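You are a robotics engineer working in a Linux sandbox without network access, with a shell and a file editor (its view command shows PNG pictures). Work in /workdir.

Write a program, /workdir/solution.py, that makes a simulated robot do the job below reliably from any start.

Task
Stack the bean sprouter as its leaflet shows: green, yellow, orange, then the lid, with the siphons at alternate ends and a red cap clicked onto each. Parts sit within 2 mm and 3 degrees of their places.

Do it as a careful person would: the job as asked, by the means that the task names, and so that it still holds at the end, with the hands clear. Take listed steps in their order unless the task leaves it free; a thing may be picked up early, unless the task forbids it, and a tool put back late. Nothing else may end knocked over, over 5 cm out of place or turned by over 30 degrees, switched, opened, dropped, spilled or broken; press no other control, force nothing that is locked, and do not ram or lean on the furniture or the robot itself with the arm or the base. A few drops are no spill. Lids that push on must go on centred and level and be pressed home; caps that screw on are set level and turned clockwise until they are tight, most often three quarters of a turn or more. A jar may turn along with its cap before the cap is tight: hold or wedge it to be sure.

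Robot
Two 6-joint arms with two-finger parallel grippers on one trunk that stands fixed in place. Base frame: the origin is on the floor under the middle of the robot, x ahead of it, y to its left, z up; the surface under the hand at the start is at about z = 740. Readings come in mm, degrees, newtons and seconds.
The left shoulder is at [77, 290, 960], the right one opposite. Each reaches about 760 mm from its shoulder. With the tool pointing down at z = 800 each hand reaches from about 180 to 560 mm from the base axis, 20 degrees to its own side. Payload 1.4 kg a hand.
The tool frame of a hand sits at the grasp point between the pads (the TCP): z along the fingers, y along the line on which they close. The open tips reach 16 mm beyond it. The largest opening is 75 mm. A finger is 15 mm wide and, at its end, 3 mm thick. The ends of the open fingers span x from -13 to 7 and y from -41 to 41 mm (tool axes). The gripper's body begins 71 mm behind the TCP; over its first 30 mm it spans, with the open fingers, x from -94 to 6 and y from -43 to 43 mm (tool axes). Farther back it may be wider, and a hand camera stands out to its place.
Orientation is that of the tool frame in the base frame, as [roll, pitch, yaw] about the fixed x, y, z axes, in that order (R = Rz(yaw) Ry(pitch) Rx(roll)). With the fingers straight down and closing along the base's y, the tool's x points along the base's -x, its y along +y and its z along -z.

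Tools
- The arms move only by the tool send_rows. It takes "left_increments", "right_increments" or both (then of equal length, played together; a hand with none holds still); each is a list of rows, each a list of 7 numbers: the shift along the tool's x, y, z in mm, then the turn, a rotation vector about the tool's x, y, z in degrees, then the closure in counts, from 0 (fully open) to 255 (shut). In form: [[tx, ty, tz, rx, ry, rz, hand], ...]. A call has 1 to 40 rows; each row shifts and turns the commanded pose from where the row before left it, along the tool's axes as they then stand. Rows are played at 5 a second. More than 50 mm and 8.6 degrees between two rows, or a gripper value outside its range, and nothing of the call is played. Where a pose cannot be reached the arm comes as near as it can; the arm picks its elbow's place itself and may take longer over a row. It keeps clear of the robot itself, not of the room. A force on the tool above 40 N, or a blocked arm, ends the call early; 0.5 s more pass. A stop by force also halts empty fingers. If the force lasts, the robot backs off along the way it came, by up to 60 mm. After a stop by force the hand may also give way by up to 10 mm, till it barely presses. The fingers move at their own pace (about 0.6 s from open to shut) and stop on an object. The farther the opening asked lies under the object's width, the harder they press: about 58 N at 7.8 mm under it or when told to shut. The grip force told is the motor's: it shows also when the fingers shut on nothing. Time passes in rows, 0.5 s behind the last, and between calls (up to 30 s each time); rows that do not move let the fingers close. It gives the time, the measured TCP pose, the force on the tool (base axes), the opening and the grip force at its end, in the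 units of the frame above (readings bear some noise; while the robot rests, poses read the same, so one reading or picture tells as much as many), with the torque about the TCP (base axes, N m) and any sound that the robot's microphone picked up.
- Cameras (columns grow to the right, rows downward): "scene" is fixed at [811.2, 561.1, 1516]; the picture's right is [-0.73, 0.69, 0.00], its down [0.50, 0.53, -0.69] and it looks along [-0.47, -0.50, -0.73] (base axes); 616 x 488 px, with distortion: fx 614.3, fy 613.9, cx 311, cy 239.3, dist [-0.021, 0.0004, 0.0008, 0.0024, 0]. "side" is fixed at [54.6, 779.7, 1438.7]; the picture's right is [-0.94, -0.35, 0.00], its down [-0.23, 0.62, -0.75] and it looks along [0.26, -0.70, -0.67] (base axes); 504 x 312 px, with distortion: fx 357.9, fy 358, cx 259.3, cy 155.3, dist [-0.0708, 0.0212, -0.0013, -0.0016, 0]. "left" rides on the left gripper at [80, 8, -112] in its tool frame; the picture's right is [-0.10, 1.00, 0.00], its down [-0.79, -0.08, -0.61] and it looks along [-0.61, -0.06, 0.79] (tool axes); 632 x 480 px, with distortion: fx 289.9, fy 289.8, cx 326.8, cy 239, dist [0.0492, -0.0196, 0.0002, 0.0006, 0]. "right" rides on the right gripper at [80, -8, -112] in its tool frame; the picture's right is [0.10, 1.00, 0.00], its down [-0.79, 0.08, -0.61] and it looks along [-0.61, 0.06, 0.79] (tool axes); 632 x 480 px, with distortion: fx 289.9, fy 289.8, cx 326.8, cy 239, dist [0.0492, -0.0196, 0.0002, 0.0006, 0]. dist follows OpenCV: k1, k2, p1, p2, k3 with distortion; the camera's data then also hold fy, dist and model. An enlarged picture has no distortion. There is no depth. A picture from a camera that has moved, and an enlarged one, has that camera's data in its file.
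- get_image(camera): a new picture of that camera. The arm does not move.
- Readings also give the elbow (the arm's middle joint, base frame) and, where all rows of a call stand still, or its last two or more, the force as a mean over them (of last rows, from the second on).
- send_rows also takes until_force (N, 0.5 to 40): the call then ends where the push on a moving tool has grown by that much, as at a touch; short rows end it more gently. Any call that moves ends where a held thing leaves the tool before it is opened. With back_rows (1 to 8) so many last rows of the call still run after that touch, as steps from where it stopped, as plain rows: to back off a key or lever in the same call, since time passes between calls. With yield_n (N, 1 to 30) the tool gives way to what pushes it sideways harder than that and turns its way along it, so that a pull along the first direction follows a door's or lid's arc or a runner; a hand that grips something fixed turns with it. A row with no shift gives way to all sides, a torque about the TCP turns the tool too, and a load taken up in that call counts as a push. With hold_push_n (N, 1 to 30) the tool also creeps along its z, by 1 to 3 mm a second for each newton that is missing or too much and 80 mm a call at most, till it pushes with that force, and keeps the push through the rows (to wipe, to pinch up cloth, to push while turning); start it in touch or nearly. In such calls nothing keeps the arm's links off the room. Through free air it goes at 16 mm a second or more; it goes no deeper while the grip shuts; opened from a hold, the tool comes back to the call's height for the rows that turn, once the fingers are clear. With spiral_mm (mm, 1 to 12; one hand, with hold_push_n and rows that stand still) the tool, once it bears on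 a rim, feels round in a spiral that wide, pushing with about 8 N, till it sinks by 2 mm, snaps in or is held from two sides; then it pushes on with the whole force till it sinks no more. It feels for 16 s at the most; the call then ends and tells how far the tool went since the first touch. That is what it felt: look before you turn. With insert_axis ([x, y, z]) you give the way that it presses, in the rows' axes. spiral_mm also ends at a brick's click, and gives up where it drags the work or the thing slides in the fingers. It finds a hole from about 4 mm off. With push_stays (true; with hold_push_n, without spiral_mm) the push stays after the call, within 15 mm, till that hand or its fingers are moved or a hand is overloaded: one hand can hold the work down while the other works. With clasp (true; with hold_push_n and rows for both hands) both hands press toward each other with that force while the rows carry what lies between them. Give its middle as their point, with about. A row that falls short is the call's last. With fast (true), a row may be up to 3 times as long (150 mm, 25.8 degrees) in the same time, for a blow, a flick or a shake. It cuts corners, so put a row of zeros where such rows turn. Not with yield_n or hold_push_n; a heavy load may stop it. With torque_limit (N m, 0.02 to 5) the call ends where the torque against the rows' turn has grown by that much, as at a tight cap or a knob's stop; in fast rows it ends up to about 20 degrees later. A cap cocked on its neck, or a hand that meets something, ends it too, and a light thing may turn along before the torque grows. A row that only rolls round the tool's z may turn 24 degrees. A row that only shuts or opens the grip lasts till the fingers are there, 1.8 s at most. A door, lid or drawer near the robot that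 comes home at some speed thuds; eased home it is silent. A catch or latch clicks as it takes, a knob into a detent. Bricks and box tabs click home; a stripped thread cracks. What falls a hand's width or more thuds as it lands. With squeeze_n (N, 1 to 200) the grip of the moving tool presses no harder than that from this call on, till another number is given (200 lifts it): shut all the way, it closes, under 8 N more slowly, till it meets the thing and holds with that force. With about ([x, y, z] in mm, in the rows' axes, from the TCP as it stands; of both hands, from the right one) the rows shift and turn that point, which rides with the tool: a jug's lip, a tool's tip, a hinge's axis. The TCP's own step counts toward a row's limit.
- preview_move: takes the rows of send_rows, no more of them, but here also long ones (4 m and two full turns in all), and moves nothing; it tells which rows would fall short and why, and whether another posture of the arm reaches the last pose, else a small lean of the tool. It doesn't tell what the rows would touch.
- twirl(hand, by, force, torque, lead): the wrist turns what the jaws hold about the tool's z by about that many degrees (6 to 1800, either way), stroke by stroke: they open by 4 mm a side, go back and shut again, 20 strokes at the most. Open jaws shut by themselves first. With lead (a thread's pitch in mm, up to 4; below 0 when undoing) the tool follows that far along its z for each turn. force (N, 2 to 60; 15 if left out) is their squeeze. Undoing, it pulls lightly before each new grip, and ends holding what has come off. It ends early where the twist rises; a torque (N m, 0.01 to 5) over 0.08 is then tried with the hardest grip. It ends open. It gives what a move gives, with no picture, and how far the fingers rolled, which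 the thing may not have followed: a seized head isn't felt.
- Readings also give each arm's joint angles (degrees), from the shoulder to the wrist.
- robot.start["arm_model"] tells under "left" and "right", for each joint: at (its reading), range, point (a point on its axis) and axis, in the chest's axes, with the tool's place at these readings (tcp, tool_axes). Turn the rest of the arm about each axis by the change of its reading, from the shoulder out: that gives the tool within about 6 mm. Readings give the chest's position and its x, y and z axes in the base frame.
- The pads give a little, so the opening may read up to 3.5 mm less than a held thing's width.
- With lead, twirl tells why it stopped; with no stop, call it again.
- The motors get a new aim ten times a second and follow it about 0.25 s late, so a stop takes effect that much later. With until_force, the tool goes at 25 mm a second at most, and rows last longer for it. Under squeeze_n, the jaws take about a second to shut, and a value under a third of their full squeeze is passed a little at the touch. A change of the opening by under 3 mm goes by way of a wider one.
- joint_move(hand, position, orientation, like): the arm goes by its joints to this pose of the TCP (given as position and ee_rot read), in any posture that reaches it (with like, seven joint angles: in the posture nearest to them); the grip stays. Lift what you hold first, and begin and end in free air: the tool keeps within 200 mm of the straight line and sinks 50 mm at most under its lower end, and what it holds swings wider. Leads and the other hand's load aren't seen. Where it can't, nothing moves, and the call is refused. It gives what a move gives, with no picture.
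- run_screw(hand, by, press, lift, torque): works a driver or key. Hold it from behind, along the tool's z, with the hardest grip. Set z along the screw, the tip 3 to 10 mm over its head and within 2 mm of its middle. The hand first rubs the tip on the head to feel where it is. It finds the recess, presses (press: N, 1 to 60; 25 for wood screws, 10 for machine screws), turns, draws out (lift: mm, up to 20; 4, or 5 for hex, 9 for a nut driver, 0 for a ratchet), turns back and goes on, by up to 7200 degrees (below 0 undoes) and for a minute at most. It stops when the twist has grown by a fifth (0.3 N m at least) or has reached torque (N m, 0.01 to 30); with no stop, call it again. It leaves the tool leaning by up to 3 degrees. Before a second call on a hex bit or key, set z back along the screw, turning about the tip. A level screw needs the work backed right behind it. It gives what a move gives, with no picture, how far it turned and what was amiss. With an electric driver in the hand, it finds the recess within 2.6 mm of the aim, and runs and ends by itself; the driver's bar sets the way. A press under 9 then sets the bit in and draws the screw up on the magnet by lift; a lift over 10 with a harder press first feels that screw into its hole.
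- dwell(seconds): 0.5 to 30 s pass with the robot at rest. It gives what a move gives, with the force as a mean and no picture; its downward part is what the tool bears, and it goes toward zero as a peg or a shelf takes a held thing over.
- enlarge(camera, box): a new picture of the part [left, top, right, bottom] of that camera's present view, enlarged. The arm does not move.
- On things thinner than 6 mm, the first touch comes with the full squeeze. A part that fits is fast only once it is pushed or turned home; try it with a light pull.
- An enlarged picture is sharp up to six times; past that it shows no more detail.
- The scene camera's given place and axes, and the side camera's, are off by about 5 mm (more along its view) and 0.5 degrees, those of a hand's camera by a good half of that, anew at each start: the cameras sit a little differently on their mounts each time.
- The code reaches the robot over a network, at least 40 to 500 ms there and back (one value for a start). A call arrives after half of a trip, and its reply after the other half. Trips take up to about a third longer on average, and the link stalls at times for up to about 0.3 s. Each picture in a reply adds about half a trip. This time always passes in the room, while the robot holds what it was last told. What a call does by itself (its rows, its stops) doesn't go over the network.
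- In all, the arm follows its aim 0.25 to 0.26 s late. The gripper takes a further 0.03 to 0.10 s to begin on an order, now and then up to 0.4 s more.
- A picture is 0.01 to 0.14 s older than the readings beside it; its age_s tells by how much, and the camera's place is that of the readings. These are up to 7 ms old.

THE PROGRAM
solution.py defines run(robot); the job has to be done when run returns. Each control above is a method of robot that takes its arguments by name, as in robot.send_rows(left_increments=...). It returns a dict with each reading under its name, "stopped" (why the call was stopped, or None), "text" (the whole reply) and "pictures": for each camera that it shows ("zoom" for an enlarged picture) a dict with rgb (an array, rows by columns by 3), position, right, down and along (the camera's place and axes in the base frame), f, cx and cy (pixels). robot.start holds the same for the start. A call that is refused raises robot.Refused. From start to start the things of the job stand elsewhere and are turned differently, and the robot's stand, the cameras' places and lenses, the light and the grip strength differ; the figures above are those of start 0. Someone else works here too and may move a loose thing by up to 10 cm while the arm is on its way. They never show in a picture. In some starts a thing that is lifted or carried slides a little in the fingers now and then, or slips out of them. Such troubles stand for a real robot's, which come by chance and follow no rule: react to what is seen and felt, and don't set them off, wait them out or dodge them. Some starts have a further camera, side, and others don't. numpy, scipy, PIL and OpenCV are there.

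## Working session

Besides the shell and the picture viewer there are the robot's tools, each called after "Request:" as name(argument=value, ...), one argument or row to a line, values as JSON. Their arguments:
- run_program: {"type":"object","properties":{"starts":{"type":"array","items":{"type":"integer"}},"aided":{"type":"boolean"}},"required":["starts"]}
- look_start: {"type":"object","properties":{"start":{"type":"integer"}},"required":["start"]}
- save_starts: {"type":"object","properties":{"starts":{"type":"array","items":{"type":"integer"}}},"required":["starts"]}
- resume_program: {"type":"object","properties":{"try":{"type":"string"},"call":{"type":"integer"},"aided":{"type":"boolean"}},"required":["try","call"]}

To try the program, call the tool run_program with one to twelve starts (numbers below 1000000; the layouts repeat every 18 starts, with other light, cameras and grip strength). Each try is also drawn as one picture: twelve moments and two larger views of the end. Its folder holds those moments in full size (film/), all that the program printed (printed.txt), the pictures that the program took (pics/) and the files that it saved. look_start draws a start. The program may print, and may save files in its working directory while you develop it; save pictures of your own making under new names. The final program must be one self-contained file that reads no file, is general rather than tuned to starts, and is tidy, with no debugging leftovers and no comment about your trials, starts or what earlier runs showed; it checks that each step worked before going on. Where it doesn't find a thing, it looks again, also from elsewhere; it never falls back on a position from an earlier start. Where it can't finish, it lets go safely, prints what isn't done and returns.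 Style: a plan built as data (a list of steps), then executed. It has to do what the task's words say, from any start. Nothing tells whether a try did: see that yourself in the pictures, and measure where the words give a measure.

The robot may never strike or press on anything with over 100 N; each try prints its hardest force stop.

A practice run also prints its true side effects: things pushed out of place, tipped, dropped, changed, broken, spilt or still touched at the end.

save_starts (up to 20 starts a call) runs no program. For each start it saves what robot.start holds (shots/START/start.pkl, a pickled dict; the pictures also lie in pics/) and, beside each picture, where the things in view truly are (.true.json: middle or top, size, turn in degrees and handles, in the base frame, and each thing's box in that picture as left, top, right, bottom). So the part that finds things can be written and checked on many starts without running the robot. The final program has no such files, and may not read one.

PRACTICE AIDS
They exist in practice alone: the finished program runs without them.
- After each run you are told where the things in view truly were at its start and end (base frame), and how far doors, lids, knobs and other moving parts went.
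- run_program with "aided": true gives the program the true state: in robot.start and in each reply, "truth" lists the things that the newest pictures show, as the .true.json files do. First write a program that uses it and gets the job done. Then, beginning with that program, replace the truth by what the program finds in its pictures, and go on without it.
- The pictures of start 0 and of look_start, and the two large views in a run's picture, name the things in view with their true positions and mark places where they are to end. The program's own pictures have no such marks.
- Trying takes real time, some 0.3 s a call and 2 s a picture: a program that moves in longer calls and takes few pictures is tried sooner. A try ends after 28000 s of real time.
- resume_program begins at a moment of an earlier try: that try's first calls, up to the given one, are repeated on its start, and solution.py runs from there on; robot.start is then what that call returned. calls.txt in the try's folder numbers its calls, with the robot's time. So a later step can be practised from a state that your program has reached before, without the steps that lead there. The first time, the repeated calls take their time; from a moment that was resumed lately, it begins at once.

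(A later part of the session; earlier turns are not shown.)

```bash
cd /workdir && wc -l dev/src/*.py && cat dev/src/00_head.py dev/src/10_geometry.py
```

```text
   70 dev/src/00_head.py
   91 dev/src/10_geometry.py
  341 dev/src/20_vision.py
  172 dev/src/30_arm.py
  214 dev/src/40_belief.py
  222 dev/src/50_eyes.py
  168 dev/src/60_motion.py
  143 dev/src/70_planner.py
  322 dev/src/80_job.py
   81 dev/src/90_dev.py
 1824 total
"""Stacks the bean sprouter: three trays with their siphon caps, then the lid.

Lengths are in mm and angles in degrees; poses are 4 x 4 matrices.  A part's
frame lies in the middle of its underside, with x toward the siphon.
"""
import itertools
import math
from collections import namedtuple

import cv2
import numpy as np
from numpy.linalg import norm
from scipy import ndimage
from scipy.spatial.distance import cdist
from scipy.spatial.transform import Rotation

HANDS = ("left", "right")
TRAYS = ("green", "yellow", "orange")
CAPS = ("cap 1", "cap 2", "cap 3")
PARTS = TRAYS + ("dish", "lid") + CAPS

TABLE = 740.0
HALF = np.array([75.0, 55.0])
WALL = 3.0
ROUNDING = 0.25
WHITE_GLOW = 0.35
FOOT = 8.0
FOOT_INSET = 5.2
DISH_FOOT = 4.0
TOP = {"green": 44.0, "yellow": 44.0, "orange": 44.0, "dish": 46.0, "lid": 11.0, "cap": 21.0}
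FLOOR = {"green": 11.0, "yellow": 11.0, "orange": 11.0, "dish": 8.0, "lid": 11.0}
HANDLE = np.array([25.0, 7.5, 32.0])
SIPHON = np.array([42.0, 0.0, 26.0])
SIPHON_PROFILE = ((3.95, 11.0), (3.95, 25.2), (3.2, 26.0))
CAP_RADIUS = 8.0
CAP_PROFILE = ((8.0, 0.0), (8.0, 18.5), (6.0, 21.0))
LEAFLET_WIDTH = 420.0
CELL = 4.0

OPEN = 75.0
FINGER_OUTLINE = ((-38.7, 0, -30), (-7.9, 0, 16), (5.8, 0, 16), (5.8, 2.8, 16), (5.8, 7.5, -10.6), (5.8, 21.5, -44))
CAP_SEAT = 12.0
ENTRY = {"cap": SIPHON[2] - CAP_SEAT, **{kind: FOOT for kind in TRAYS + ("lid",)}}
HOVER = 36.0
PROBES = 14
ATTEMPTS = 14

Step = namedtuple("Step", "part base")
PLAN = [
    Step("green", "dish"),
    Step("cap", "green"),
    Step("yellow", "green"),
    Step("cap", "yellow"),
    Step("orange", "yellow"),
    Step("cap", "orange"),
    Step("lid", "orange"),
]

# Finger gaps: on the way in, on the part and after letting go.
Grip = namedtuple("Grip", "wide holding loose")
GRIPS = {"cap": Grip(34, 14.5, 26), "lid": Grip(40, 13.5, 28), **{tray: Grip(30, 2.4, 18) for tray in TRAYS}}


class Trouble(Exception):
    """Something went otherwise than planned."""


def kind_of(name):
    return name.split()[0]


# ---------------------------------------------------------------- geometry

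def pose(R=np.eye(3), p=(0, 0, 0)):
    T = np.eye(4)
    T[:3, :3], T[:3, 3] = R, p
    return T


def shift(x=0.0, y=0.0, z=0.0):
    return pose(p=(x, y, z))


def rotation(vector):
    return cv2.Rodrigues(np.radians(np.asarray(vector, float)))[0]


def rotvec(T):
    return Rotation.from_matrix(T[:3, :3]).as_rotvec(degrees=True)


def turn(x=0.0, y=0.0, z=0.0):
    return pose(rotation((x, y, z)))


def inv(T):
    return pose(T[:3, :3].T, -T[:3, :3].T @ T[:3, 3])


def apply(T, points):
    return np.asarray(points, float) @ T[:3, :3].T + T[:3, 3]


def from_vector(v):
    return pose(rotation(v[3:]), v[:3])


def to_vector(T):
    return np.concatenate([T[:3, 3], rotvec(T)])


def level(x, y, z, yaw):
    return pose(rotation((0, 0, yaw)), (x, y, z))


def yaw_of(T):
    return math.degrees(math.atan2(T[1, 0], T[0, 0]))


def tilt_of(T):
    return math.degrees(math.acos(np.clip(T[2, 2], -1, 1)))


def wrap(angle, period=360.0):
    return (angle + period / 2) % period - period / 2


def unit(v):
    return v / (norm(v, axis=-1, keepdims=True) + 1e-12)


def adjoint(T):
    """Carries a small motion (mm, degrees) from the frame T to its parent."""
    A = np.zeros((6, 6))
    A[:3, :3] = A[3:, 3:] = T[:3, :3]
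    A[:3, 3:] = np.radians(np.cross(T[:3, 3], T[:3, :3].T).T)
    return A


def spread(*sigmas):
    return np.diag(np.square(np.array(sigmas, float)))


def between(A, B, s):
    return pose(A[:3, :3] @ rotation(s * rotvec(inv(A) @ B)), (1 - s) * A[:3, 3] + s * B[:3, 3])


def hand_pose(position, yaw=0.0, lean=0.0):
    """Fingers down; the camera faces along yaw and the tips lean that way."""
    return level(*position, yaw) @ turn(y=180 - lean)


def ramp(value, low, high):
    return np.clip((value - low) / (high - low), 0, 1)


def straight(A, B, step):
    """Poses after A up to B, at most step mm and a few degrees apart."""
    count = math.ceil(max(norm(B[:3, 3] - A[:3, 3]) / step, norm(rotvec(inv(A) @ B)) / 5) - 1e-3)
    return [between(A, B, (i + 1) / count) for i in range(count)]
```

```bash
cd /workdir && cat dev/src/20_vision.py
```

```text
# ------------------------------------------------------------------ vision

Fit = namedtuple("Fit", "pose information support seen surprise")


class View:
    """A picture with its lens, the camera's pose and a mask of what is hidden."""

    def __init__(self, picture, camera=None):
        self.camera = camera
        self.rgb = picture["rgb"].astype(np.float32)
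        self.size = np.array(self.rgb.shape[1::-1])
        self.focal = np.array([picture["f"], picture.get("fy", picture["f"])])
        self.centre = np.array([picture["cx"], picture["cy"]]) - 0.5
        self.dist = np.array(picture.get("dist", np.zeros(5)), float)
        u, _, vt = np.linalg.svd(np.array([picture[k] for k in ("right", "down", "along")]).T)
        self.pose = pose(u @ vt, picture["position"])
        self.hidden = np.zeros(self.rgb.shape[:2], np.uint8)
        self.tones = {}

    def pixels(self, local):
        xy = np.clip(local[..., :2] / np.maximum(local[..., 2:], 1.0), -20, 20)
        x, y = xy[..., 0], xy[..., 1]
        k1, k2, p1, p2, k3 = self.dist
        r = np.minimum(x * x + y * y, 2.2)
        gain = 1 + r * (k1 + r * (k2 + r * k3))
        bent = np.stack([x * gain + 2 * p1 * x * y + p2 * (r + 2 * x * x),
                         y * gain + 2 * p2 * x * y + p1 * (r + 2 * y * y)], -1)
        return bent * self.focal + self.centre

    def project(self, points):
        return self.pixels(apply(inv(self.pose), points))

    def ray(self, pixel):
        flat = ((np.asarray(pixel, float) - self.centre) / self.focal).reshape(1, 1, 2)
        return self.pose[:3, :3] @ unit(np.append(cv2.undistortPoints(flat, np.eye(3), self.dist), 1))

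    def on_plane(self, pixel, z):
        ray = self.ray(pixel)
        return self.pose[:3, 3] + ray * (z - self.pose[2, 3]) / min(ray[2], -0.02)

    def scale(self, point):
        """Pixels to the millimetre at a point."""
        return self.focal[0] / max(apply(inv(self.pose), point)[2], 40.0)

    def sample(self, image, pixels, outside=0.0):
        flat = pixels.reshape(-1, pixels.shape[-2], 2).astype(np.float32)
        values = cv2.remap(image, flat, None, cv2.INTER_LINEAR, borderValue=outside)
        return values.reshape(pixels.shape[:-1] + image.shape[2:])

    def shows(self, pixels):
        return self.sample(self.hidden, pixels, 255) == 0

    def hide(self, points, margin=2.0):
        """Masks the convex hull of the points."""
        hull = cv2.convexHull(np.round(self.project(points)).astype(np.int32))
        cv2.fillConvexPoly(self.hidden, hull, 255)
        width = 2 * margin * self.scale(np.mean(points, 0))
        cv2.polylines(self.hidden, [hull], True, 255, int(np.clip(width, 1, 200)))

    def tone(self, kind):
        """A picture that is higher by about 1 on a part's colour than on the table."""
        if kind not in self.tones:
            red, green, blue = np.log(cv2.GaussianBlur(self.rgb, (0, 0), 0.6) + 6).transpose(2, 0, 1)
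            a, b = red - green, green - blue
            if kind == "green":
                tone = ramp(-a, -0.05, 0.3) * ramp(b, -0.05, 0.12)
            elif kind == "yellow":
                tone = ramp(b - a, 0.08, 0.5) * ramp(a, -0.15, 0.0) * ramp(a, 0.6, 0.4)
            elif kind == "orange":
                tone = ramp(a + 0.4 * b, 0.35, 0.95) * ramp(a, 0.25, 0.42) * ramp(a - b, 0.55, 0.3)
            elif kind == "red":
                tone = ramp(a - b, 0.12, 0.55) * ramp(a, 0.2, 0.45)
            elif kind == "cap":
                tone = a
            elif kind == "siphon":
                tone = 3 * blue - 1.5 * np.maximum(red, green)
            elif kind == "fingers":
                tone = ramp(np.maximum(red, green), 5.0, 4.0) * ramp(np.hypot(a, b), 0.6, 0.15)
            else:
                tone = ramp(blue, 3.7, 5.3) * ramp(np.hypot(a, b), 0.45, 0.1)
            self.tones[kind] = tone.astype(np.float32)
        return self.tones[kind]


def corners(kind, grow=0.0):
    half = (np.full(2, CAP_RADIUS) if kind == "cap" else HALF) + grow
    return np.array(list(itertools.product((-half[0], half[0]), (-half[1], half[1]), (0, TOP[kind]))))


def box_edges(eye, kind, seated):
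    """Edge samples seen from the eye: points, tangents, outward ways, whether on the outline, weights."""
    top, bottom = TOP[kind], DISH_FOOT if kind == "dish" else FOOT
    glow = 0.0 if kind in TRAYS else WHITE_GLOW
    up = np.array([0.0, 0.0, 1.0])
    edges = []

    def add(middle, tangent, half, outward, outline, weight=1.0):
        count = int(half / 2)
        points = middle + np.linspace(-half, half, count)[:, None] * tangent
        edges.append([points] + [np.repeat([v], count, 0) for v in (tangent, outward, outline, weight)])

    normals = np.array([[1.0, 0, 0], [0, 1, 0], [-1, 0, 0], [0, -1, 0]])
    slopes = (normals @ eye - np.tile(HALF, 2)) / max(eye[2] - top, 1.0)
    facing = slopes > 0.015
    for i, n in enumerate(normals):
        along, out, half = normals[(i + 1) % 4], HALF[i % 2] + glow, HALF[(i + 1) % 2] + glow
        if facing[i]:
            foot_shows = not seated and slopes[i] * bottom > FOOT_INSET + 1
            if foot_shows:
                add(n * (out - FOOT_INSET) + 2.5 * ROUNDING * up, along, half - 6, n - up, True, 0.4)
            if kind == "lid" or not foot_shows:
                add(n * out + (bottom + 2.5 * ROUNDING) * up, along, half - 6, n - up, not foot_shows, 0.5)
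            if kind != "lid":
                add(n * out + up * top - ROUNDING * (n + up), along, half - 3, n, False, 0.7)
        else:
            add(n * out + up * top, along, half - 3, n + up, True)
        if kind != "lid":
            add(n * (out - WALL + ROUNDING - glow) + up * top, along, half - 7, -n, False, 0.7)
            if facing[i] != facing[(i + 1) % 4]:
                add(n * out + along * half + up * (top + bottom) / 2, up, (top - bottom) / 2 - 3, n + along, True, 0.5)
    return [np.concatenate(column) for column in zip(*edges)]


def round_edges(eye, profile, centre=(0, 0, 0)):
    """Samples of the outline of a cylinder with a bevelled top, in the form of box_edges."""
    up, eye = np.array([0.0, 0.0, 1.0]), eye - centre
    ahead = math.atan2(eye[1], eye[0])
    angles = ahead + np.radians(np.arange(3, 360, 6))
    radial = np.stack([np.cos(angles), np.sin(angles), 0 * angles], 1)
    faces = [0 * radial - up, radial, radial + 0.8 * up, 0 * radial + up]
    edges = []
    for (radius, height), lower, upper in zip(profile, faces, faces[1:]):
        points = radius * radial + height * up
        on = np.sum((eye - points) * lower, 1) * np.sum((eye - points) * upper, 1) < 0
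        edges.append([points[on], np.cross(up, radial)[on], (lower + upper)[on]])
    (radius, low), (_, high), _ = profile
    for side in (-1, 1) if norm(eye[:2]) > 0.15 * norm(eye) else ():
        angle = ahead + side * math.acos(min(radius / norm(eye[:2]), 1))
        out = np.tile([math.cos(angle), math.sin(angle), 0], (20, 1))
        edges.append([radius * out + np.linspace(low + 1, high - 1, 20)[:, None] * up, 0 * out + up, out])
    points, tangents, outward = (np.concatenate(column) for column in zip(*edges))
    return points + centre, tangents, outward, np.ones(len(points), bool), np.ones(len(points))


def cap_rests():
    """The ways in which a cap may rest on a point: upright, on its head, on its side."""
    lying = [level(0, 0, CAP_RADIUS, yaw) @ turn(y=90) @ shift(z=-TOP["cap"] / 2) for yaw in range(0, 360, 30)]
    return [pose(), shift(z=TOP["cap"]) @ turn(y=180)] + lying


def finger_edges(eye):
    """Samples of the open fingers' outline as the hand's own camera sees it, in the form of box_edges."""
    edges = []
    for side in (-1, 1):
        outline = (np.array(FINGER_OUTLINE) + (0, OPEN / 2, 0)) * (1, side, 1)
        for a, b in zip(outline, outline[1:]):
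            points = a + np.linspace(0.15, 0.85, 12)[:, None] * (b - a)
            edges.append([points, 0 * points + unit(b - a), side * unit(np.cross(b - a, points - eye))])
    points, tangents, outward = (np.concatenate(column) for column in zip(*edges))
    return points, tangents, outward, np.ones(len(points), bool), np.ones(len(points))


def edge_scores(view, kind, pixels, normals, outline, steps, sharp):
    """For each sample and step along its normal: how much of an edge there is (1 is clear), and if it is in view.

    Sharp edges count on the outline and inside it; else only the fall of the part's colour does.
    """
    pad = 4
    steps = np.pad(steps, pad, "reflect", reflect_type="odd")
    lines = pixels[:, None] + steps[None, :, None] * normals[:, None]
    strips = [lines + side * normals[:, None, ::-1] * (1, -1) for side in (-1.5, 0, 1.5)]
    tone = np.mean([view.sample(view.tone(kind), strip) for strip in strips], 0)
    free = ndimage.minimum_filter1d(view.shows(lines), 2 * pad + 1, axis=1)[:, pad:-pad]
    fall = ndimage.correlate1d(tone, np.r_[np.ones(pad), 0, -np.ones(pad)] / pad, axis=1)[:, pad:-pad]
    if not sharp:
        return 4 * fall * outline[:, None], free
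    colour = np.mean([view.sample(view.rgb, strip) for strip in strips], 0)
    brightness = ndimage.uniform_filter1d(colour.mean(2, keepdims=True), 19, 1)[:, pad:-pad] + 20
    slope = (colour[:, pad - 1:-pad - 1] - colour[:, pad + 1:-pad + 1]) / brightness
    return np.where(outline[:, None], 8 * norm(slope, axis=2) * ramp(fall, 0.0, 0.12), 14 * slope.mean(2)), free


def nearest_edges(scores, free, steps):
    """For each sample: how far along its normal the picture's edge lies, and how clear it is."""
    best = np.argmax(scores * free * (1 - 0.4 * (steps / steps[-1]) ** 2), 1)
    rows, inner = np.arange(len(best)), np.clip(best, 1, len(steps) - 2)
    before, peak, after = (scores[rows, inner + k] for k in (-1, 0, 1))
    fraction = np.clip(0.5 * (before - after) / np.minimum(before - 2 * peak + after, -1e-6), -1, 1)
    clarity = ramp(peak, 0.25, 1) * (best == inner) * free[rows, inner - 1] * free[rows, inner + 1]
    return steps[inner] + fraction * (steps[1] - steps[0]), clarity


def likeliest_step(scores, weights, steps, J, prior, drift):
    """Searches at random, ever more finely, for the change of pose that lays most samples on edges."""
    random, rows = np.random.default_rng(0), np.arange(len(J))
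    peaks = np.tanh(np.maximum(scores, 0) / 1.5) * (scores == ndimage.maximum_filter1d(scores, 5, 1))
    best = np.zeros((1, 6))
    for blur in np.geomspace(steps[-1] / 2.5, 1, 10):
        distances = np.arange(-int(3 * blur), int(3 * blur) + 1)
        field = np.max([np.roll(peaks, k, 1) * (1 - abs(k) / (3 * blur + 1)) for k in distances], 0)
        field -= 0.7 * field.mean(1, keepdims=True)
        field[:, [0, -1]] = 0
        scatter = np.linalg.inv(4 * J.T @ (weights[:, None] * J) / (weights.sum() + 1) / blur ** 2 + prior)
        jumps = random.multivariate_normal(np.zeros(6), scatter, 600, method="cholesky")
        tries = np.vstack([best, random.choice(best, 600) + jumps])
        cells = np.clip(2 * (tries @ J.T - steps[0]) + 0.5, 0, len(steps) - 1).astype(int)
        merit = field[rows, cells] @ weights - 0.5 * np.sum((tries + drift) @ prior * (tries + drift), 1)
        best = tries[np.argsort(-merit)[:20]]
    return best[0]


def fit_pose(view, kind, guess, doubt, start, reach, blocks=(), balls=np.zeros((0, 4)), seated=False):
    """Fits the edges within reach mm of start, for a part expected at guess with the covariance doubt."""
    edges = {"cap": lambda eye: round_edges(eye, CAP_PROFILE),
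             "siphon": lambda eye: round_edges(eye, SIPHON_PROFILE, SIPHON * (1, 1, 0)),
             "fingers": finger_edges}.get(kind, lambda eye: box_edges(eye, kind, seated))
    small = kind in ("cap", "siphon")
    prior = np.linalg.inv(doubt + 1e-6 * np.eye(6))
    scale = view.scale(apply(start, (0, 0, TOP.get(kind, 0))))
    widest = float(np.clip(reach * scale, 6, 90))
    stages = [("rough", width) for width in (widest, widest / 1.5, widest / 2.2) if width > 18]
    stages += [("search", min(widest, 18)), ("search", 6), ("fine", 2.5), ("fine", 2.5)]
    T = start
    for stage, width in stages:
        local = inv(view.pose) @ T
        points, tangents, outward, outline, weights = edges(inv(local)[:3, 3])
        pixels = view.pixels(apply(local, points))
        flow = np.stack([view.pixels(apply(local, points + 0.1 * e)) - pixels for e in np.eye(3)], -1) * 10
        normals = unit(np.einsum("nij,nj->ni", flow, tangents))[:, ::-1] * (1, -1)
        normals *= np.sign(np.einsum("ni,nij,nj->n", normals, flow, outward))[:, None]
        push = np.einsum("ni,nij->nj", normals, flow)
        J = np.hstack([push, np.radians(np.cross(points, push))])
        steps = np.linspace(-width, width, 41) if stage == "rough" else np.arange(-int(2 * width), 2 * width + 0.1) / 2
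        scores, free = edge_scores(view, kind, pixels, normals, outline, steps, stage != "rough")
        seen = free[:, len(steps) // 2] & in_sight(view.pose[:3, 3], apply(T, points), blocks, balls)
        if seen.mean() < 0.08:
            return Fit(T, np.zeros((6, 6)), 0.0, 0.0, 0.0)
        drift, step, counted = to_vector(inv(guess) @ T), np.zeros(6), np.where(outline, 1.0, 0.5)
        if stage == "search":
            step = likeliest_step((scores * free)[seen], counted[seen], steps, J[seen], prior, drift)
        else:
            offset, clarity = nearest_edges(scores, free, steps)
            noise = max(math.hypot(1.2, scale * (0.15 if small else 0.8)), width / 2.5)
            for tolerance in (0.8, 0.5, 0.3, 0.25, 0.2):
                w = weights * clarity * seen / (1 + ((offset - J @ step) / (tolerance * width)) ** 2) / noise ** 2
                information = J.T @ (w[:, None] * J)
                step = np.linalg.solve(information + prior, J.T @ (w * offset) - prior @ drift)
        T = T @ from_vector(step)
    hit = (np.abs(offset - J @ step) < max(0.8, (0.35 if small else 0.55) * scale ** 0.75)) & (clarity > 0.2)
    view.debug = (pixels, normals, offset, hit, seen, points, outline, offset - J @ step, push)  # DEV
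    support = (counted * hit)[seen].sum() / max(counted[seen].sum(), 1.0)
    return Fit(T, information, support, seen.mean(), math.sqrt(drift @ prior @ drift))


def plan_view(view, image, z, yaw=0.0):
    """The picture laid on the plane at height z, on a grid turned by yaw, and the grid's points."""
    steps = np.arange(-640, 641, CELL)
    grid = np.stack(np.meshgrid(steps, steps, indexing="ij") + (np.zeros((len(steps),) * 2),), -1)
    points = apply(level(450, 50, z, yaw), grid)
    pixels = view.project(points)
    return view.sample(image, pixels), view.shows(pixels), points


def turned(image, yaw):
    middle = (image.shape[0] - 1) / 2
    return cv2.warpAffine(image.astype(np.float32), cv2.getRotationMatrix2D((middle, middle), -yaw, 1), image.shape)


def box_candidates(view, kind, z, count=4):
    """The level poses at height z whose outlines best match the part's colour."""
    planes = [plan_view(view, view.tone(kind), z + h) for h in (TOP[kind], FOOT)]
    points = planes[0][2]
    middle = points.mean((0, 1))
    steps = points[:, 0, 0] - middle[0]
    cells = np.round(HALF / CELL).astype(int)
    yaws = np.arange(0, 180, 5.0)
    scores = []
    for yaw in yaws:
        eye = apply(turn(z=-yaw), view.pose[:3, 3] - middle)
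        top, bottom = (turned(np.where(seen, tone, np.nan), yaw) for tone, seen, _ in planes)
        score = 0
        for axis, sign in itertools.product((0, 1), (-1, 1)):
            facing = np.expand_dims(sign * (eye[axis] - steps) > 0, 1 - axis)
            tone = np.where(facing, bottom, top)
            fall = np.nan_to_num(ramp(np.roll(tone, sign, axis) - np.roll(tone, -sign, axis), 0.04, 0.25), nan=0.25)
            fall = ndimage.uniform_filter1d(ndimage.maximum_filter1d(fall, 3, axis) + fall, 2 * cells[1 - axis], 1 - axis)
            score = score + np.roll(fall, -sign * cells[axis], axis) / 8
        filled = cv2.blur(np.nan_to_num(ramp(top, 0.05, 0.3), nan=0.3), tuple(2 * cells[::-1]))
        scores.append(turned(score * ramp(filled, 0.3, 0.85), -yaw))
    best = np.max(scores, 0) * (points[..., 0] > 130) * (points[..., 0] < 800)
    peaks = np.argwhere((best == ndimage.maximum_filter(best, 17)) & (best > 0.3))
    peaks = sorted(map(tuple, peaks), key=lambda cell: -best[cell])[:count]
    return [level(*points[cell][:2], z, yaws[np.argmax([s[cell] for s in scores])]) for cell in peaks]


def red_spots(view):
    """The middle pixel and the area of each red patch."""
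    mask = ndimage.binary_closing(view.tone("red") > 0.55) & (view.hidden == 0)
    _, _, stats, middles = cv2.connectedComponentsWithStats(mask.astype(np.uint8))
    return [(middle, area) for middle, area in zip(middles[1:], stats[1:, cv2.CC_STAT_AREA]) if area >= 12]


def siphon_contrast(view, T):
    """How much whiter the picture is where the tray at T has its siphon than all round it."""
    angles = np.radians(np.arange(0, 360, 30))
    ring = np.stack([np.cos(angles), np.sin(angles), 0 * angles], 1)
    middles = SIPHON + np.vstack([[0, 0, 0], 1.5 * ring])[:, None]
    white = np.log(view.rgb.min(2) + 20)
    inner, outer = (view.sample(white, view.project(apply(T, middles + r * ring))) for r in (1.5, 8.5))
    return float((inner.mean(1) - np.percentile(outer, 80, axis=1)).max())


def leaflet_foot(view):
    """The middle of the leaflet's lower edge, with x away from the robot, and how well it matches."""
    red, green, _ = np.log(cv2.GaussianBlur(view.rgb, (0, 0), 0.6) + 6).transpose(2, 0, 1)
    half = round(LEAFLET_WIDTH / 2 / CELL)
    best = (None, 0.0)
    for yaw in np.arange(-15, 15.1, 1.5):
        colour, seen, points = plan_view(view, np.dstack([red - green, green]), TABLE, yaw)
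        warmth = np.where(seen & (colour[..., 1] > 3.6), colour[..., 0], np.nan)
        step = ramp(np.roll(warmth, 2, 0) - np.roll(warmth, -1, 0), 0.04, 0.13)
        edge = np.nan_to_num(step * ramp(np.roll(warmth, 4, 0), 0.1, 0.17), nan=0.35)
        along = ndimage.uniform_filter1d(edge, 2 * half, 1)
        beside = ndimage.uniform_filter1d(edge, 10, 1)
        score = along - 0.08 * (np.roll(beside, half + 6, 1) + np.roll(beside, -half - 6, 1))
        score *= (points[..., 0] > 450) & (points[..., 0] < 950) & (np.abs(points[..., 1] - 80) < 300)
        cell = np.unravel_index(np.argmax(score), score.shape)
        if score[cell] > best[1]:
            best = (level(*points[cell], yaw), float(score[cell]))
    return best


def finger_hulls(gap):
    """Convex pieces of the hand as its own camera sees it: both fingertips first."""
    sections = [[(x, y, z) for x, y in ((front, 0), (front, thick), (back, 0))]
                for z, front, back, thick in ((16, 3, -7, 3), (-10, 6, -28, 6.5), (-44, 6, -66, 22), (-66, 6, -90, 29))]
    fingers = [(np.array(a + b) + (0, gap / 2, 0)) * (1, side, 1)
               for a, b in zip(sections, sections[1:]) for side in (-1, 1)]
    return fingers + [np.array(list(itertools.product((6, -40), (-70, 70), (-62, -100))))]
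```

```bash
cd /workdir && cat dev/src/30_arm.py dev/src/40_belief.py
```

```text
# ------------------------------------------------------ arms and their shapes

class Arm:
    """One arm: a turning base, three pitching joints, a wrist swing and the tool's roll."""

    def __init__(self, start, hand):
        model = start["arm_model"][hand]
        chest = pose(np.array(start["chest axes"]).T, start["chest position"])
        self.moving = [i for i, (low, high) in enumerate(model["range"]) if high > low]
        self.at = np.array(model["at"])[self.moving]
        self.limits = np.array(model["range"])[self.moving]
        self.points = apply(chest, np.array(model["point"])[self.moving])
        self.axes = unit(np.array(model["axis"])[self.moving] @ chest[:3, :3].T)
        self.home = chest @ pose(Rotation.from_matrix(np.array(model["tool_axes"]).T).as_matrix(), model["tcp"])
        self.base = self.points[0]
        wrist = self.points[5] + self.axes[5] * ((self.points[4] - self.points[5]) @ self.axes[5])
        self.wrist = apply(inv(self.home), wrist)
        self.shoulder = np.array([norm(self.points[1, :2] - self.base[:2]), self.points[1, 2]])
        self.links = norm(np.diff(np.vstack([self.points[1:4], wrist]), axis=0), axis=1)
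        swing = np.cross(self.home[:3, 2], self.axes[1]) @ self.axes[4]
        self.signs = np.sign([self.axes[0, 2], 1, 1, 1, swing, self.axes[5] @ self.home[:3, 2]])
        self.zero = self.at - self.signs * self.solve(self.home)[0]
        self.hand, self.opening = hand, OPEN
        self.read(start)

    def read(self, reply):
        R = Rotation.from_euler("xyz", reply[self.hand + "_ee_rot"], degrees=True).as_matrix()
        self.reading, self.gap = pose(R, reply[self.hand + "_position"]), reply[self.hand + "_finger_gap"]
        self.joints = self.inverse(self.reading)
        self.residue = inv(self.forward(self.joints)) @ self.reading

    def forward(self, joints):
        T = np.eye(4)
        for axis, point, angle in zip(self.axes, self.points, joints - self.at):
            R = rotation(axis * angle)
            T = T @ pose(R, point - R @ point)
        return T @ self.home

    def solve(self, T):
        """For one or many poses: the links' angles, and the places of shoulder, elbow and wrist."""
        up = np.array([0.0, 0.0, 1.0])
        wrist = T[..., :3, :3] @ self.wrist + T[..., :3, 3]
        out = unit((wrist - self.base) * (1, 1, 0))
        across, along = np.cross(up, out), T[..., :3, 2]
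        swing = np.sum(along * across, -1)
        last = unit(along - swing[..., None] * across)
        shoulder = self.base * (1, 1, 0) + out * self.shoulder[0] + up * self.shoulder[1]
        knuckle = wrist - self.links[2] * last
        span = knuckle - shoulder
        a, b, c = self.links[0], self.links[1], norm(span, axis=-1)
        bend = np.arccos(np.clip((c * c - a * a - b * b) / (2 * a * b), -1, 1))
        upper = np.arctan2(np.sum(span * out, -1), span[..., 2]) - np.arctan2(b * np.sin(bend), a + b * np.cos(bend))
        pitch = np.arctan2(np.sum(last * out, -1), last[..., 2]) % (2 * np.pi)
        roll = np.arctan2(np.sum(T[..., :3, 0] * across, -1), np.sum(T[..., :3, 1] * across, -1))
        angles = [np.arctan2(out[..., 1], out[..., 0]), upper, bend, pitch - upper - bend, np.arcsin(swing), roll]
        elbow = shoulder + a * (out * np.sin(upper)[..., None] + up * np.cos(upper)[..., None])
        return np.degrees(np.stack(angles, -1)), np.stack([shoulder, elbow, knuckle], -2)

    def inverse(self, T):
        return self.zero + self.signs * self.solve(T)[0]

    def bent(self, T, offsets):
        """Where the tool at T gets when each joint is turned by its offset."""
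        joints = self.inverse(T)
        return self.forward(joints + offsets) @ inv(self.forward(joints)) @ T

    def margin(self, T, offsets):
        """Degrees left to the nearest joint limit, with the elbow kept a little bent."""
        joints = self.inverse(T) - offsets
        return np.minimum(joints - self.limits[:, 0] - (0, 0, 16, 0, 0, 0), self.limits[:, 1] - joints).min(-1)

    def balls(self, poses, gap):
        """Balls (x, y, z, radius) that cover the hand and the arm at each of the poses."""
        poses = np.reshape(poses, (-1, 4, 4))
        shoulder, elbow, knuckle = self.solve(poses)[1].transpose(1, 0, 2)
        links = [a + (b - a) * s for a, b in ((shoulder, elbow), (elbow, knuckle)) for s in (0.4, 0.7, 1)]
        links = np.dstack([np.stack(links, 1), np.tile([45, 45, 55, 45, 50, 55], (len(poses), 1))])
        return np.hstack([place_balls(poses, hand_balls(gap)), links])

    def arc(self, A, B):
        """Poses from A to B that swing about the base and turn the hand the way its joint allows."""
        ends = []
        for T in (A, B):
            x, y, z = apply(T, self.wrist) - self.base
            bearing = math.degrees(math.atan2(y, x))
            yaw = math.degrees(math.atan2(-T[0, 1], T[1, 1]))
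            ends.append((np.array([bearing, math.hypot(x, y), z, bearing + wrap(yaw - bearing)]), turn(z=-yaw) @ T))
        (a, rest_a), (b, rest_b) = ends
        turning = max(abs(b[3] - a[3]), norm(rotvec(inv(rest_a) @ rest_b)))
        poses = []
        for s in np.linspace(0, 1, 2 + int(max(norm(B[:3, 3] - A[:3, 3]) / 25, turning / 6)))[1:]:
            bearing, radius, z, yaw = a + (b - a) * s
            R = (turn(z=yaw) @ between(rest_a, rest_b, s))[:3, :3]
            poses.append(pose(R, self.base + apply(turn(z=bearing), (radius, 0, z)) - R @ self.wrist))
        return poses


def hand_balls(gap):
    finger = [(x, y, z, r) for z, xs, y, r in ((13, (3, -5), 2, 3), (4, (2, -5, -12), 3, 4),
                                               (-8, (1, -11, -22), 4.5, 5.5), (-24, (-2, -17, -32), 8, 9),
                                               (-48, (-8, -32, -58), 13, 17), (-62, (-84,), 12, 17)) for x in xs]
    balls = [(x, side * (gap / 2 + y), z, r) for x, y, z, r in finger for side in (-1, 1)]
    balls += [(x, y, -80, 25) for x in (-10, -44, -78) for y in (-30, 30)]
    balls += [(-44, 0, -125, 36), (-44, 0, -175, 58), (10, 0, -120, 14), (48, 0, -120, 14), (88, 0, -122, 26)]
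    return np.array(balls, float)


def part_balls(kind):
    if kind == "cap":
        return np.array([(0, 0, z, CAP_RADIUS + 1) for z in (7, 14)], float)
    grid = itertools.product(np.linspace(-1, 1, 9) * HALF[0], np.linspace(-1, 1, 7) * HALF[1], (0, TOP[kind]), [0])
    return np.array([ball for ball in grid if ball[2] == 0 or (np.abs(ball[:2]) == HALF).any()])


def lowest(kind, T):
    if kind == "cap":
        return min(T[2, 3] + height * T[2, 2] - radius * norm(T[2, :2]) for radius, height in CAP_PROFILE)
    return apply(T, corners(kind))[:, 2].min()


def place_balls(poses, balls):
    centres = np.einsum("nij,mj->nmi", poses[:, :3, :3], balls[:, :3]) + poses[:, None, :3, 3]
    return np.dstack([centres, np.tile(balls[:, 3], (len(poses), 1))])


def part_blocks(kind, T, solid=False):
    """A part as blocks, each a pose with half sizes."""
    (x, y), top = HALF, TOP[kind]
    if kind == "cap":
        blocks = [((0, 0, top / 2), (CAP_RADIUS - 1, CAP_RADIUS - 1, top / 2))]
    elif kind == "lid":
        blocks = [((0, 0, top / 2), (x, y, top / 2)), ((0, 0, HANDLE[2] / 2), (*HANDLE[:2], HANDLE[2] / 2))]
    elif solid:
        blocks = [((0, 0, top / 2), (x, y, top / 2))]
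    else:
        blocks = [((0, 0, FLOOR[kind] / 2), (x, y, FLOOR[kind] / 2))]
        for side in (-1, 1):
            blocks += [((side * (x - WALL / 2), 0, top / 2), (WALL / 2, y, top / 2)),
                       ((0, side * (y - WALL / 2), top / 2), (x, WALL / 2, top / 2))]
    return [(T @ shift(*centre), np.array(half)) for centre, half in blocks]


def clearance(balls, blocks):
    """The least distance from each set of balls to the blocks."""
    least = np.full(balls.shape[:-2], 1e3)
    for T, half in blocks:
        beyond = np.abs(apply(inv(T), balls[..., :3])) - half
        distance = norm(np.maximum(beyond, 0), axis=-1) + np.minimum(beyond.max(-1), 0)
        least = np.minimum(least, (distance - balls[..., 3]).min(-1))
    return least


def ball_clearance(balls, others):
    others = others.reshape(-1, 4)
    distance = cdist(balls.reshape(-1, 4)[:, :3], others[:, :3]) - others[:, 3]
    return (distance.min(1).reshape(balls.shape[:-1]) - balls[..., 3]).min(-1)


def in_sight(eye, points, blocks, balls):
    """Which of the points no block or ball hides from the eye."""
    way = unit(points - eye)
    length = norm(points - eye, axis=1) - 3
    nearest = np.clip(way @ (balls[:, :3] - eye).T, 0, length[:, None])
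    clear = (norm(eye + nearest[..., None] * way[:, None] - balls[:, :3], axis=2) > balls[:, 3] + 2).all(1)
    for T, half in blocks:
        origin, slope = apply(inv(T), eye), way @ T[:3, :3] + 1e-9
        low, high = (-half - origin) / slope, (half - origin) / slope
        enter, leave = np.minimum(low, high).max(1), np.maximum(low, high).min(1)
        clear &= (enter > leave) | (enter > length) | (leave < 0)
    return clear


# ------------------------------------------------------ what is believed where

class Belief:
    """A Kalman filter over named poses and joint vectors, each with six freedoms."""

    def __init__(self):
        self.mean, self.span, self.covariance = {}, {}, np.zeros((0, 0))

    def set(self, name, value, covariance):
        if name not in self.span:
            self.span[name] = slice(len(self.covariance), len(self.covariance) + 6)
            self.covariance = np.pad(self.covariance, (0, 6))
        self.replace(name, value, np.zeros((6, len(self.covariance))))
        self.loosen(name, covariance)

    def loosen(self, name, covariance):
        self.covariance[self.span[name], self.span[name]] += covariance

    def replace(self, name, value, J):
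        """Gives an entry a new value that depends on the old state with the slope J."""
        span = self.span[name]
        self.mean[name] = value
        self.covariance[span] = J @ self.covariance
        self.covariance[:, span] = self.covariance @ J.T

    def fade(self, name, kept, sigmas):
        """Keeps a share of a vector and draws the rest anew."""
        J = np.zeros((6, len(self.covariance)))
        J[:, self.span[name]] = np.diag(kept)
        self.replace(name, kept * self.mean[name], J)
        self.loosen(name, spread(*sigmas) * (1 - kept ** 2))

    def stepped(self, name, step):
        value = self.mean[name]
        return value @ from_vector(step) if value.ndim == 2 else value + step

    def slope(self, function, names, mean):
        back = inv(function(mean))
        J = np.zeros((6, len(self.covariance)))
        for name, i in itertools.product(names, range(6)):
            step = 0.01 * np.eye(6)[i]
            value = mean[name] @ from_vector(step) if mean[name].ndim == 2 else mean[name] + step
            J[:, self.span[name].start + i] = 100 * to_vector(back @ function({**mean, name: value}))
        return J

    def doubt(self, function, names):
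        J = self.slope(function, names, self.mean)
        return J @ self.covariance @ J.T

    def effect(self, function, slack):
        """The doubt that loosening some entries would add to a pose."""
        J = self.slope(function, slack, self.mean)
        return sum(J[:, self.span[name]] @ covariance @ J[:, self.span[name]].T for name, covariance in slack.items())

    def update(self, function, names, fitted, information, noise):
        """Takes in a pose that was fitted with this belief's doubt, plus the noise, as its prior."""
        mean, step = self.mean, np.zeros(len(self.covariance))
        for _ in range(3):
            J = self.slope(function, names, mean)
            before = J @ self.covariance @ J.T + noise
            gain = np.linalg.solve(before, J @ self.covariance).T
            step = gain @ (to_vector(inv(function(mean)) @ fitted) + J @ step)
            mean = {name: self.stepped(name, step[span]) for name, span in self.span.items()}
            if np.abs(step).max() < 0.5:
                break
        after = np.linalg.inv(np.linalg.inv(before) + information)
        covariance = self.covariance - gain @ (before - after) @ gain.T
        self.mean, self.covariance = mean, (covariance + covariance.T) / 2


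def seats(kind, base):
    """The poses that a part may have on its base."""
    if kind == "cap":
        return [level(*SIPHON[:2], CAP_SEAT, yaw) for yaw in range(0, 360, 15)]
    yaws = (180,) if kind in TRAYS and base in TRAYS else (0, 180)
    return [level(0, 0, TOP[base] - FOOT, yaw) for yaw in yaws]


class World:
    """The arms, the cameras and the parts.  The arms' true angles are learnt from the pictures."""

    PLAY = (0.15, 0.08, 0.1, 0.25, 0.25, 0.25)

    def __init__(self, start):
        self.arms = {hand: Arm(start, hand) for hand in HANDS}
        self.belief = Belief()
        self.parent = {}
        self.known = set()
        self.covered = set()
        self.base_of = {}
        self.stray = pose()
        self.leaflet = None
        self.clicked = False
        for camera, picture in start["pictures"].items():
            T = View(picture).pose
            if camera in HANDS:
                self.parent[camera + " camera"] = camera
                self.belief.set(camera + " camera", inv(self.arms[camera].reading) @ T, spread(2, 2, 3.5, 0.3, 0.3, 0.3))
                self.belief.set(camera + " offsets", np.zeros(6), spread(1.5, 1.5, 1.5, 2.5, 2.5, 2.5))
                self.belief.set(camera + " play", np.zeros(6), spread(*self.PLAY))
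            else:
                self.belief.set(camera + " camera", T, spread(5, 5, 9, 0.5, 0.5, 0.5))

    def frame(self, name, mean=None):
        """The believed pose of a hand's tool, a camera or a part."""
        mean = mean or self.belief.mean
        if name in HANDS:
            arm = self.arms[name]
            return arm.forward(arm.joints + mean[name + " offsets"] + mean[name + " play"]) @ arm.residue
        return self.frame(self.parent[name], mean) @ mean[name] if name in self.parent else mean[name]

    def sources(self, name):
        if name in HANDS:
            return {name + " offsets", name + " play"}
        return {name} | (self.sources(self.parent[name]) if name in self.parent else set())

    def relation(self, origin, name):
        """The pose of a frame in another (None is the base) as a function of the state, and what it depends on."""
        if origin is None:
            return lambda mean: self.frame(name, mean), self.sources(name)
        return lambda mean: inv(self.frame(origin, mean)) @ self.frame(name, mean), self.sources(origin) ^ self.sources(name)

    def offsets(self, hand):
        return self.belief.mean[hand + " offsets"] + self.belief.mean[hand + " play"]

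    def listen(self, reply):
        self.clicked |= any(sound in str(reply.get("heard")) for sound in ("snap", "click"))

    def note(self, reply):
        """Takes in new readings; the farther an arm went, the less is known of its errors."""
        self.listen(reply)
        for hand, arm in self.arms.items():
            before = arm.joints
            arm.read(reply)
            moved = np.abs(arm.joints - before)
            self.belief.loosen(hand + " offsets", spread(0.02, 0.025, 0.035, 0.055, 0.05, 0.04) * moved.sum())
            self.belief.fade(hand + " play", np.exp(-moved - 0.05 * moved.sum()), self.PLAY)

    def attach(self, name, hand):
        """From now on the part rides with the hand, or with None stays where it is."""
        function, names = self.relation(hand, name)
        mean = self.belief.mean
        self.belief.replace(name, function(mean), self.belief.slope(function, names, mean))
        self.parent.pop(name, None)
        if hand:
            self.parent[name] = hand

    def join(self, name, base):
        """Notes a part as placed; a cap, or the tray under another, needs no more watching."""
        self.base_of[name] = base
        self.known.add(name)
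        self.covered.add(name if name in CAPS else base)
        if name not in CAPS:
            seat, miss = self.seating(name, base)
            T = inv(seat) @ self.stray @ seat @ miss
            self.stray = level(*T[:2, 3], 0, yaw_of(T))

    def seating(self, name, base):
        """The seat on a base that a part is nearest to, and the part's pose in it."""
        T = inv(self.frame(base)) @ self.frame(name)
        return min(((seat, inv(seat) @ T) for seat in seats(kind_of(name), base)), key=lambda pair: norm(to_vector(pair[1])))

    def rest(self, name, base, sigma):
        """Takes in that a part lies flat on its base, to within sigma (mm and degrees)."""
        relation, (seat, miss) = self.relation(base, name), self.seating(name, base)
        information, noise = spread(0, 0, 1, 1, 1, 0) / sigma ** 2, 1e-4 * np.eye(6)
        prior = np.linalg.inv(self.belief.doubt(*relation) + noise)
        step = np.linalg.solve(information + prior, -information @ to_vector(miss))
        self.belief.update(*relation, seat @ miss @ from_vector(step), information, noise)

    def holds(self, tray, name):
        """Whether a part's middle is over a tray's floor."""
        return (np.abs((inv(self.frame(tray)) @ self.frame(name))[:2, 3]) < HALF).all()

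    def load(self, hand):
        return next((name for name in PARTS if self.parent.get(name) == hand), None)

    def slack(self, name, across, up, tilt, yaw):
        """A covariance for a part, given about the vertical."""
        A = adjoint(pose(self.frame(name)[:3, :3].T))
        return A @ spread(across, across, up, tilt, tilt, yaw) @ A.T

    def loosen(self, name, *sigmas):
        self.belief.loosen(name, self.slack(name, *sigmas))

    def in_view(self):
        return [name for name in PARTS if name in self.known and name not in self.covered]

    def leaflet_block(self):
        """The leaflets lean back; while they haven't been seen, they count as close behind the dish."""
        foot = self.leaflet
        if foot is None:
            foot = level(self.frame("dish")[0, 3] + 110 if "dish" in self.known else 550, 200, TABLE, 0)
        return foot @ turn(y=30) @ shift(20, LEAFLET_WIDTH / 2 - 590, 155), np.array([22, 600, 160])

    def blocks(self, without=(), solid=False):
        """The leaflets, the robot's own stand and the parts."""
        blocks = [self.leaflet_block(), (shift(10, 0, 832), np.array([155, 435, 35]))]
        for name in PARTS:
            if name in self.known.union(self.base_of) - self.covered.union(without):
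                T = self.frame(name)
                blocks += part_blocks(kind_of(name), T, solid)
                if self.base_of.get(name) in self.covered:
                    under = (T[2, 3] - TABLE) / 2
                    blocks.append((T @ shift(z=-under), np.append(HALF, under)))
        return blocks

    def balls(self, hand):
        return self.arms[hand].balls(self.frame(hand), self.arms[hand].gap)[0]

    def margin(self, hand, poses):
        return self.arms[hand].margin(np.asarray(poses), self.offsets(hand))
```

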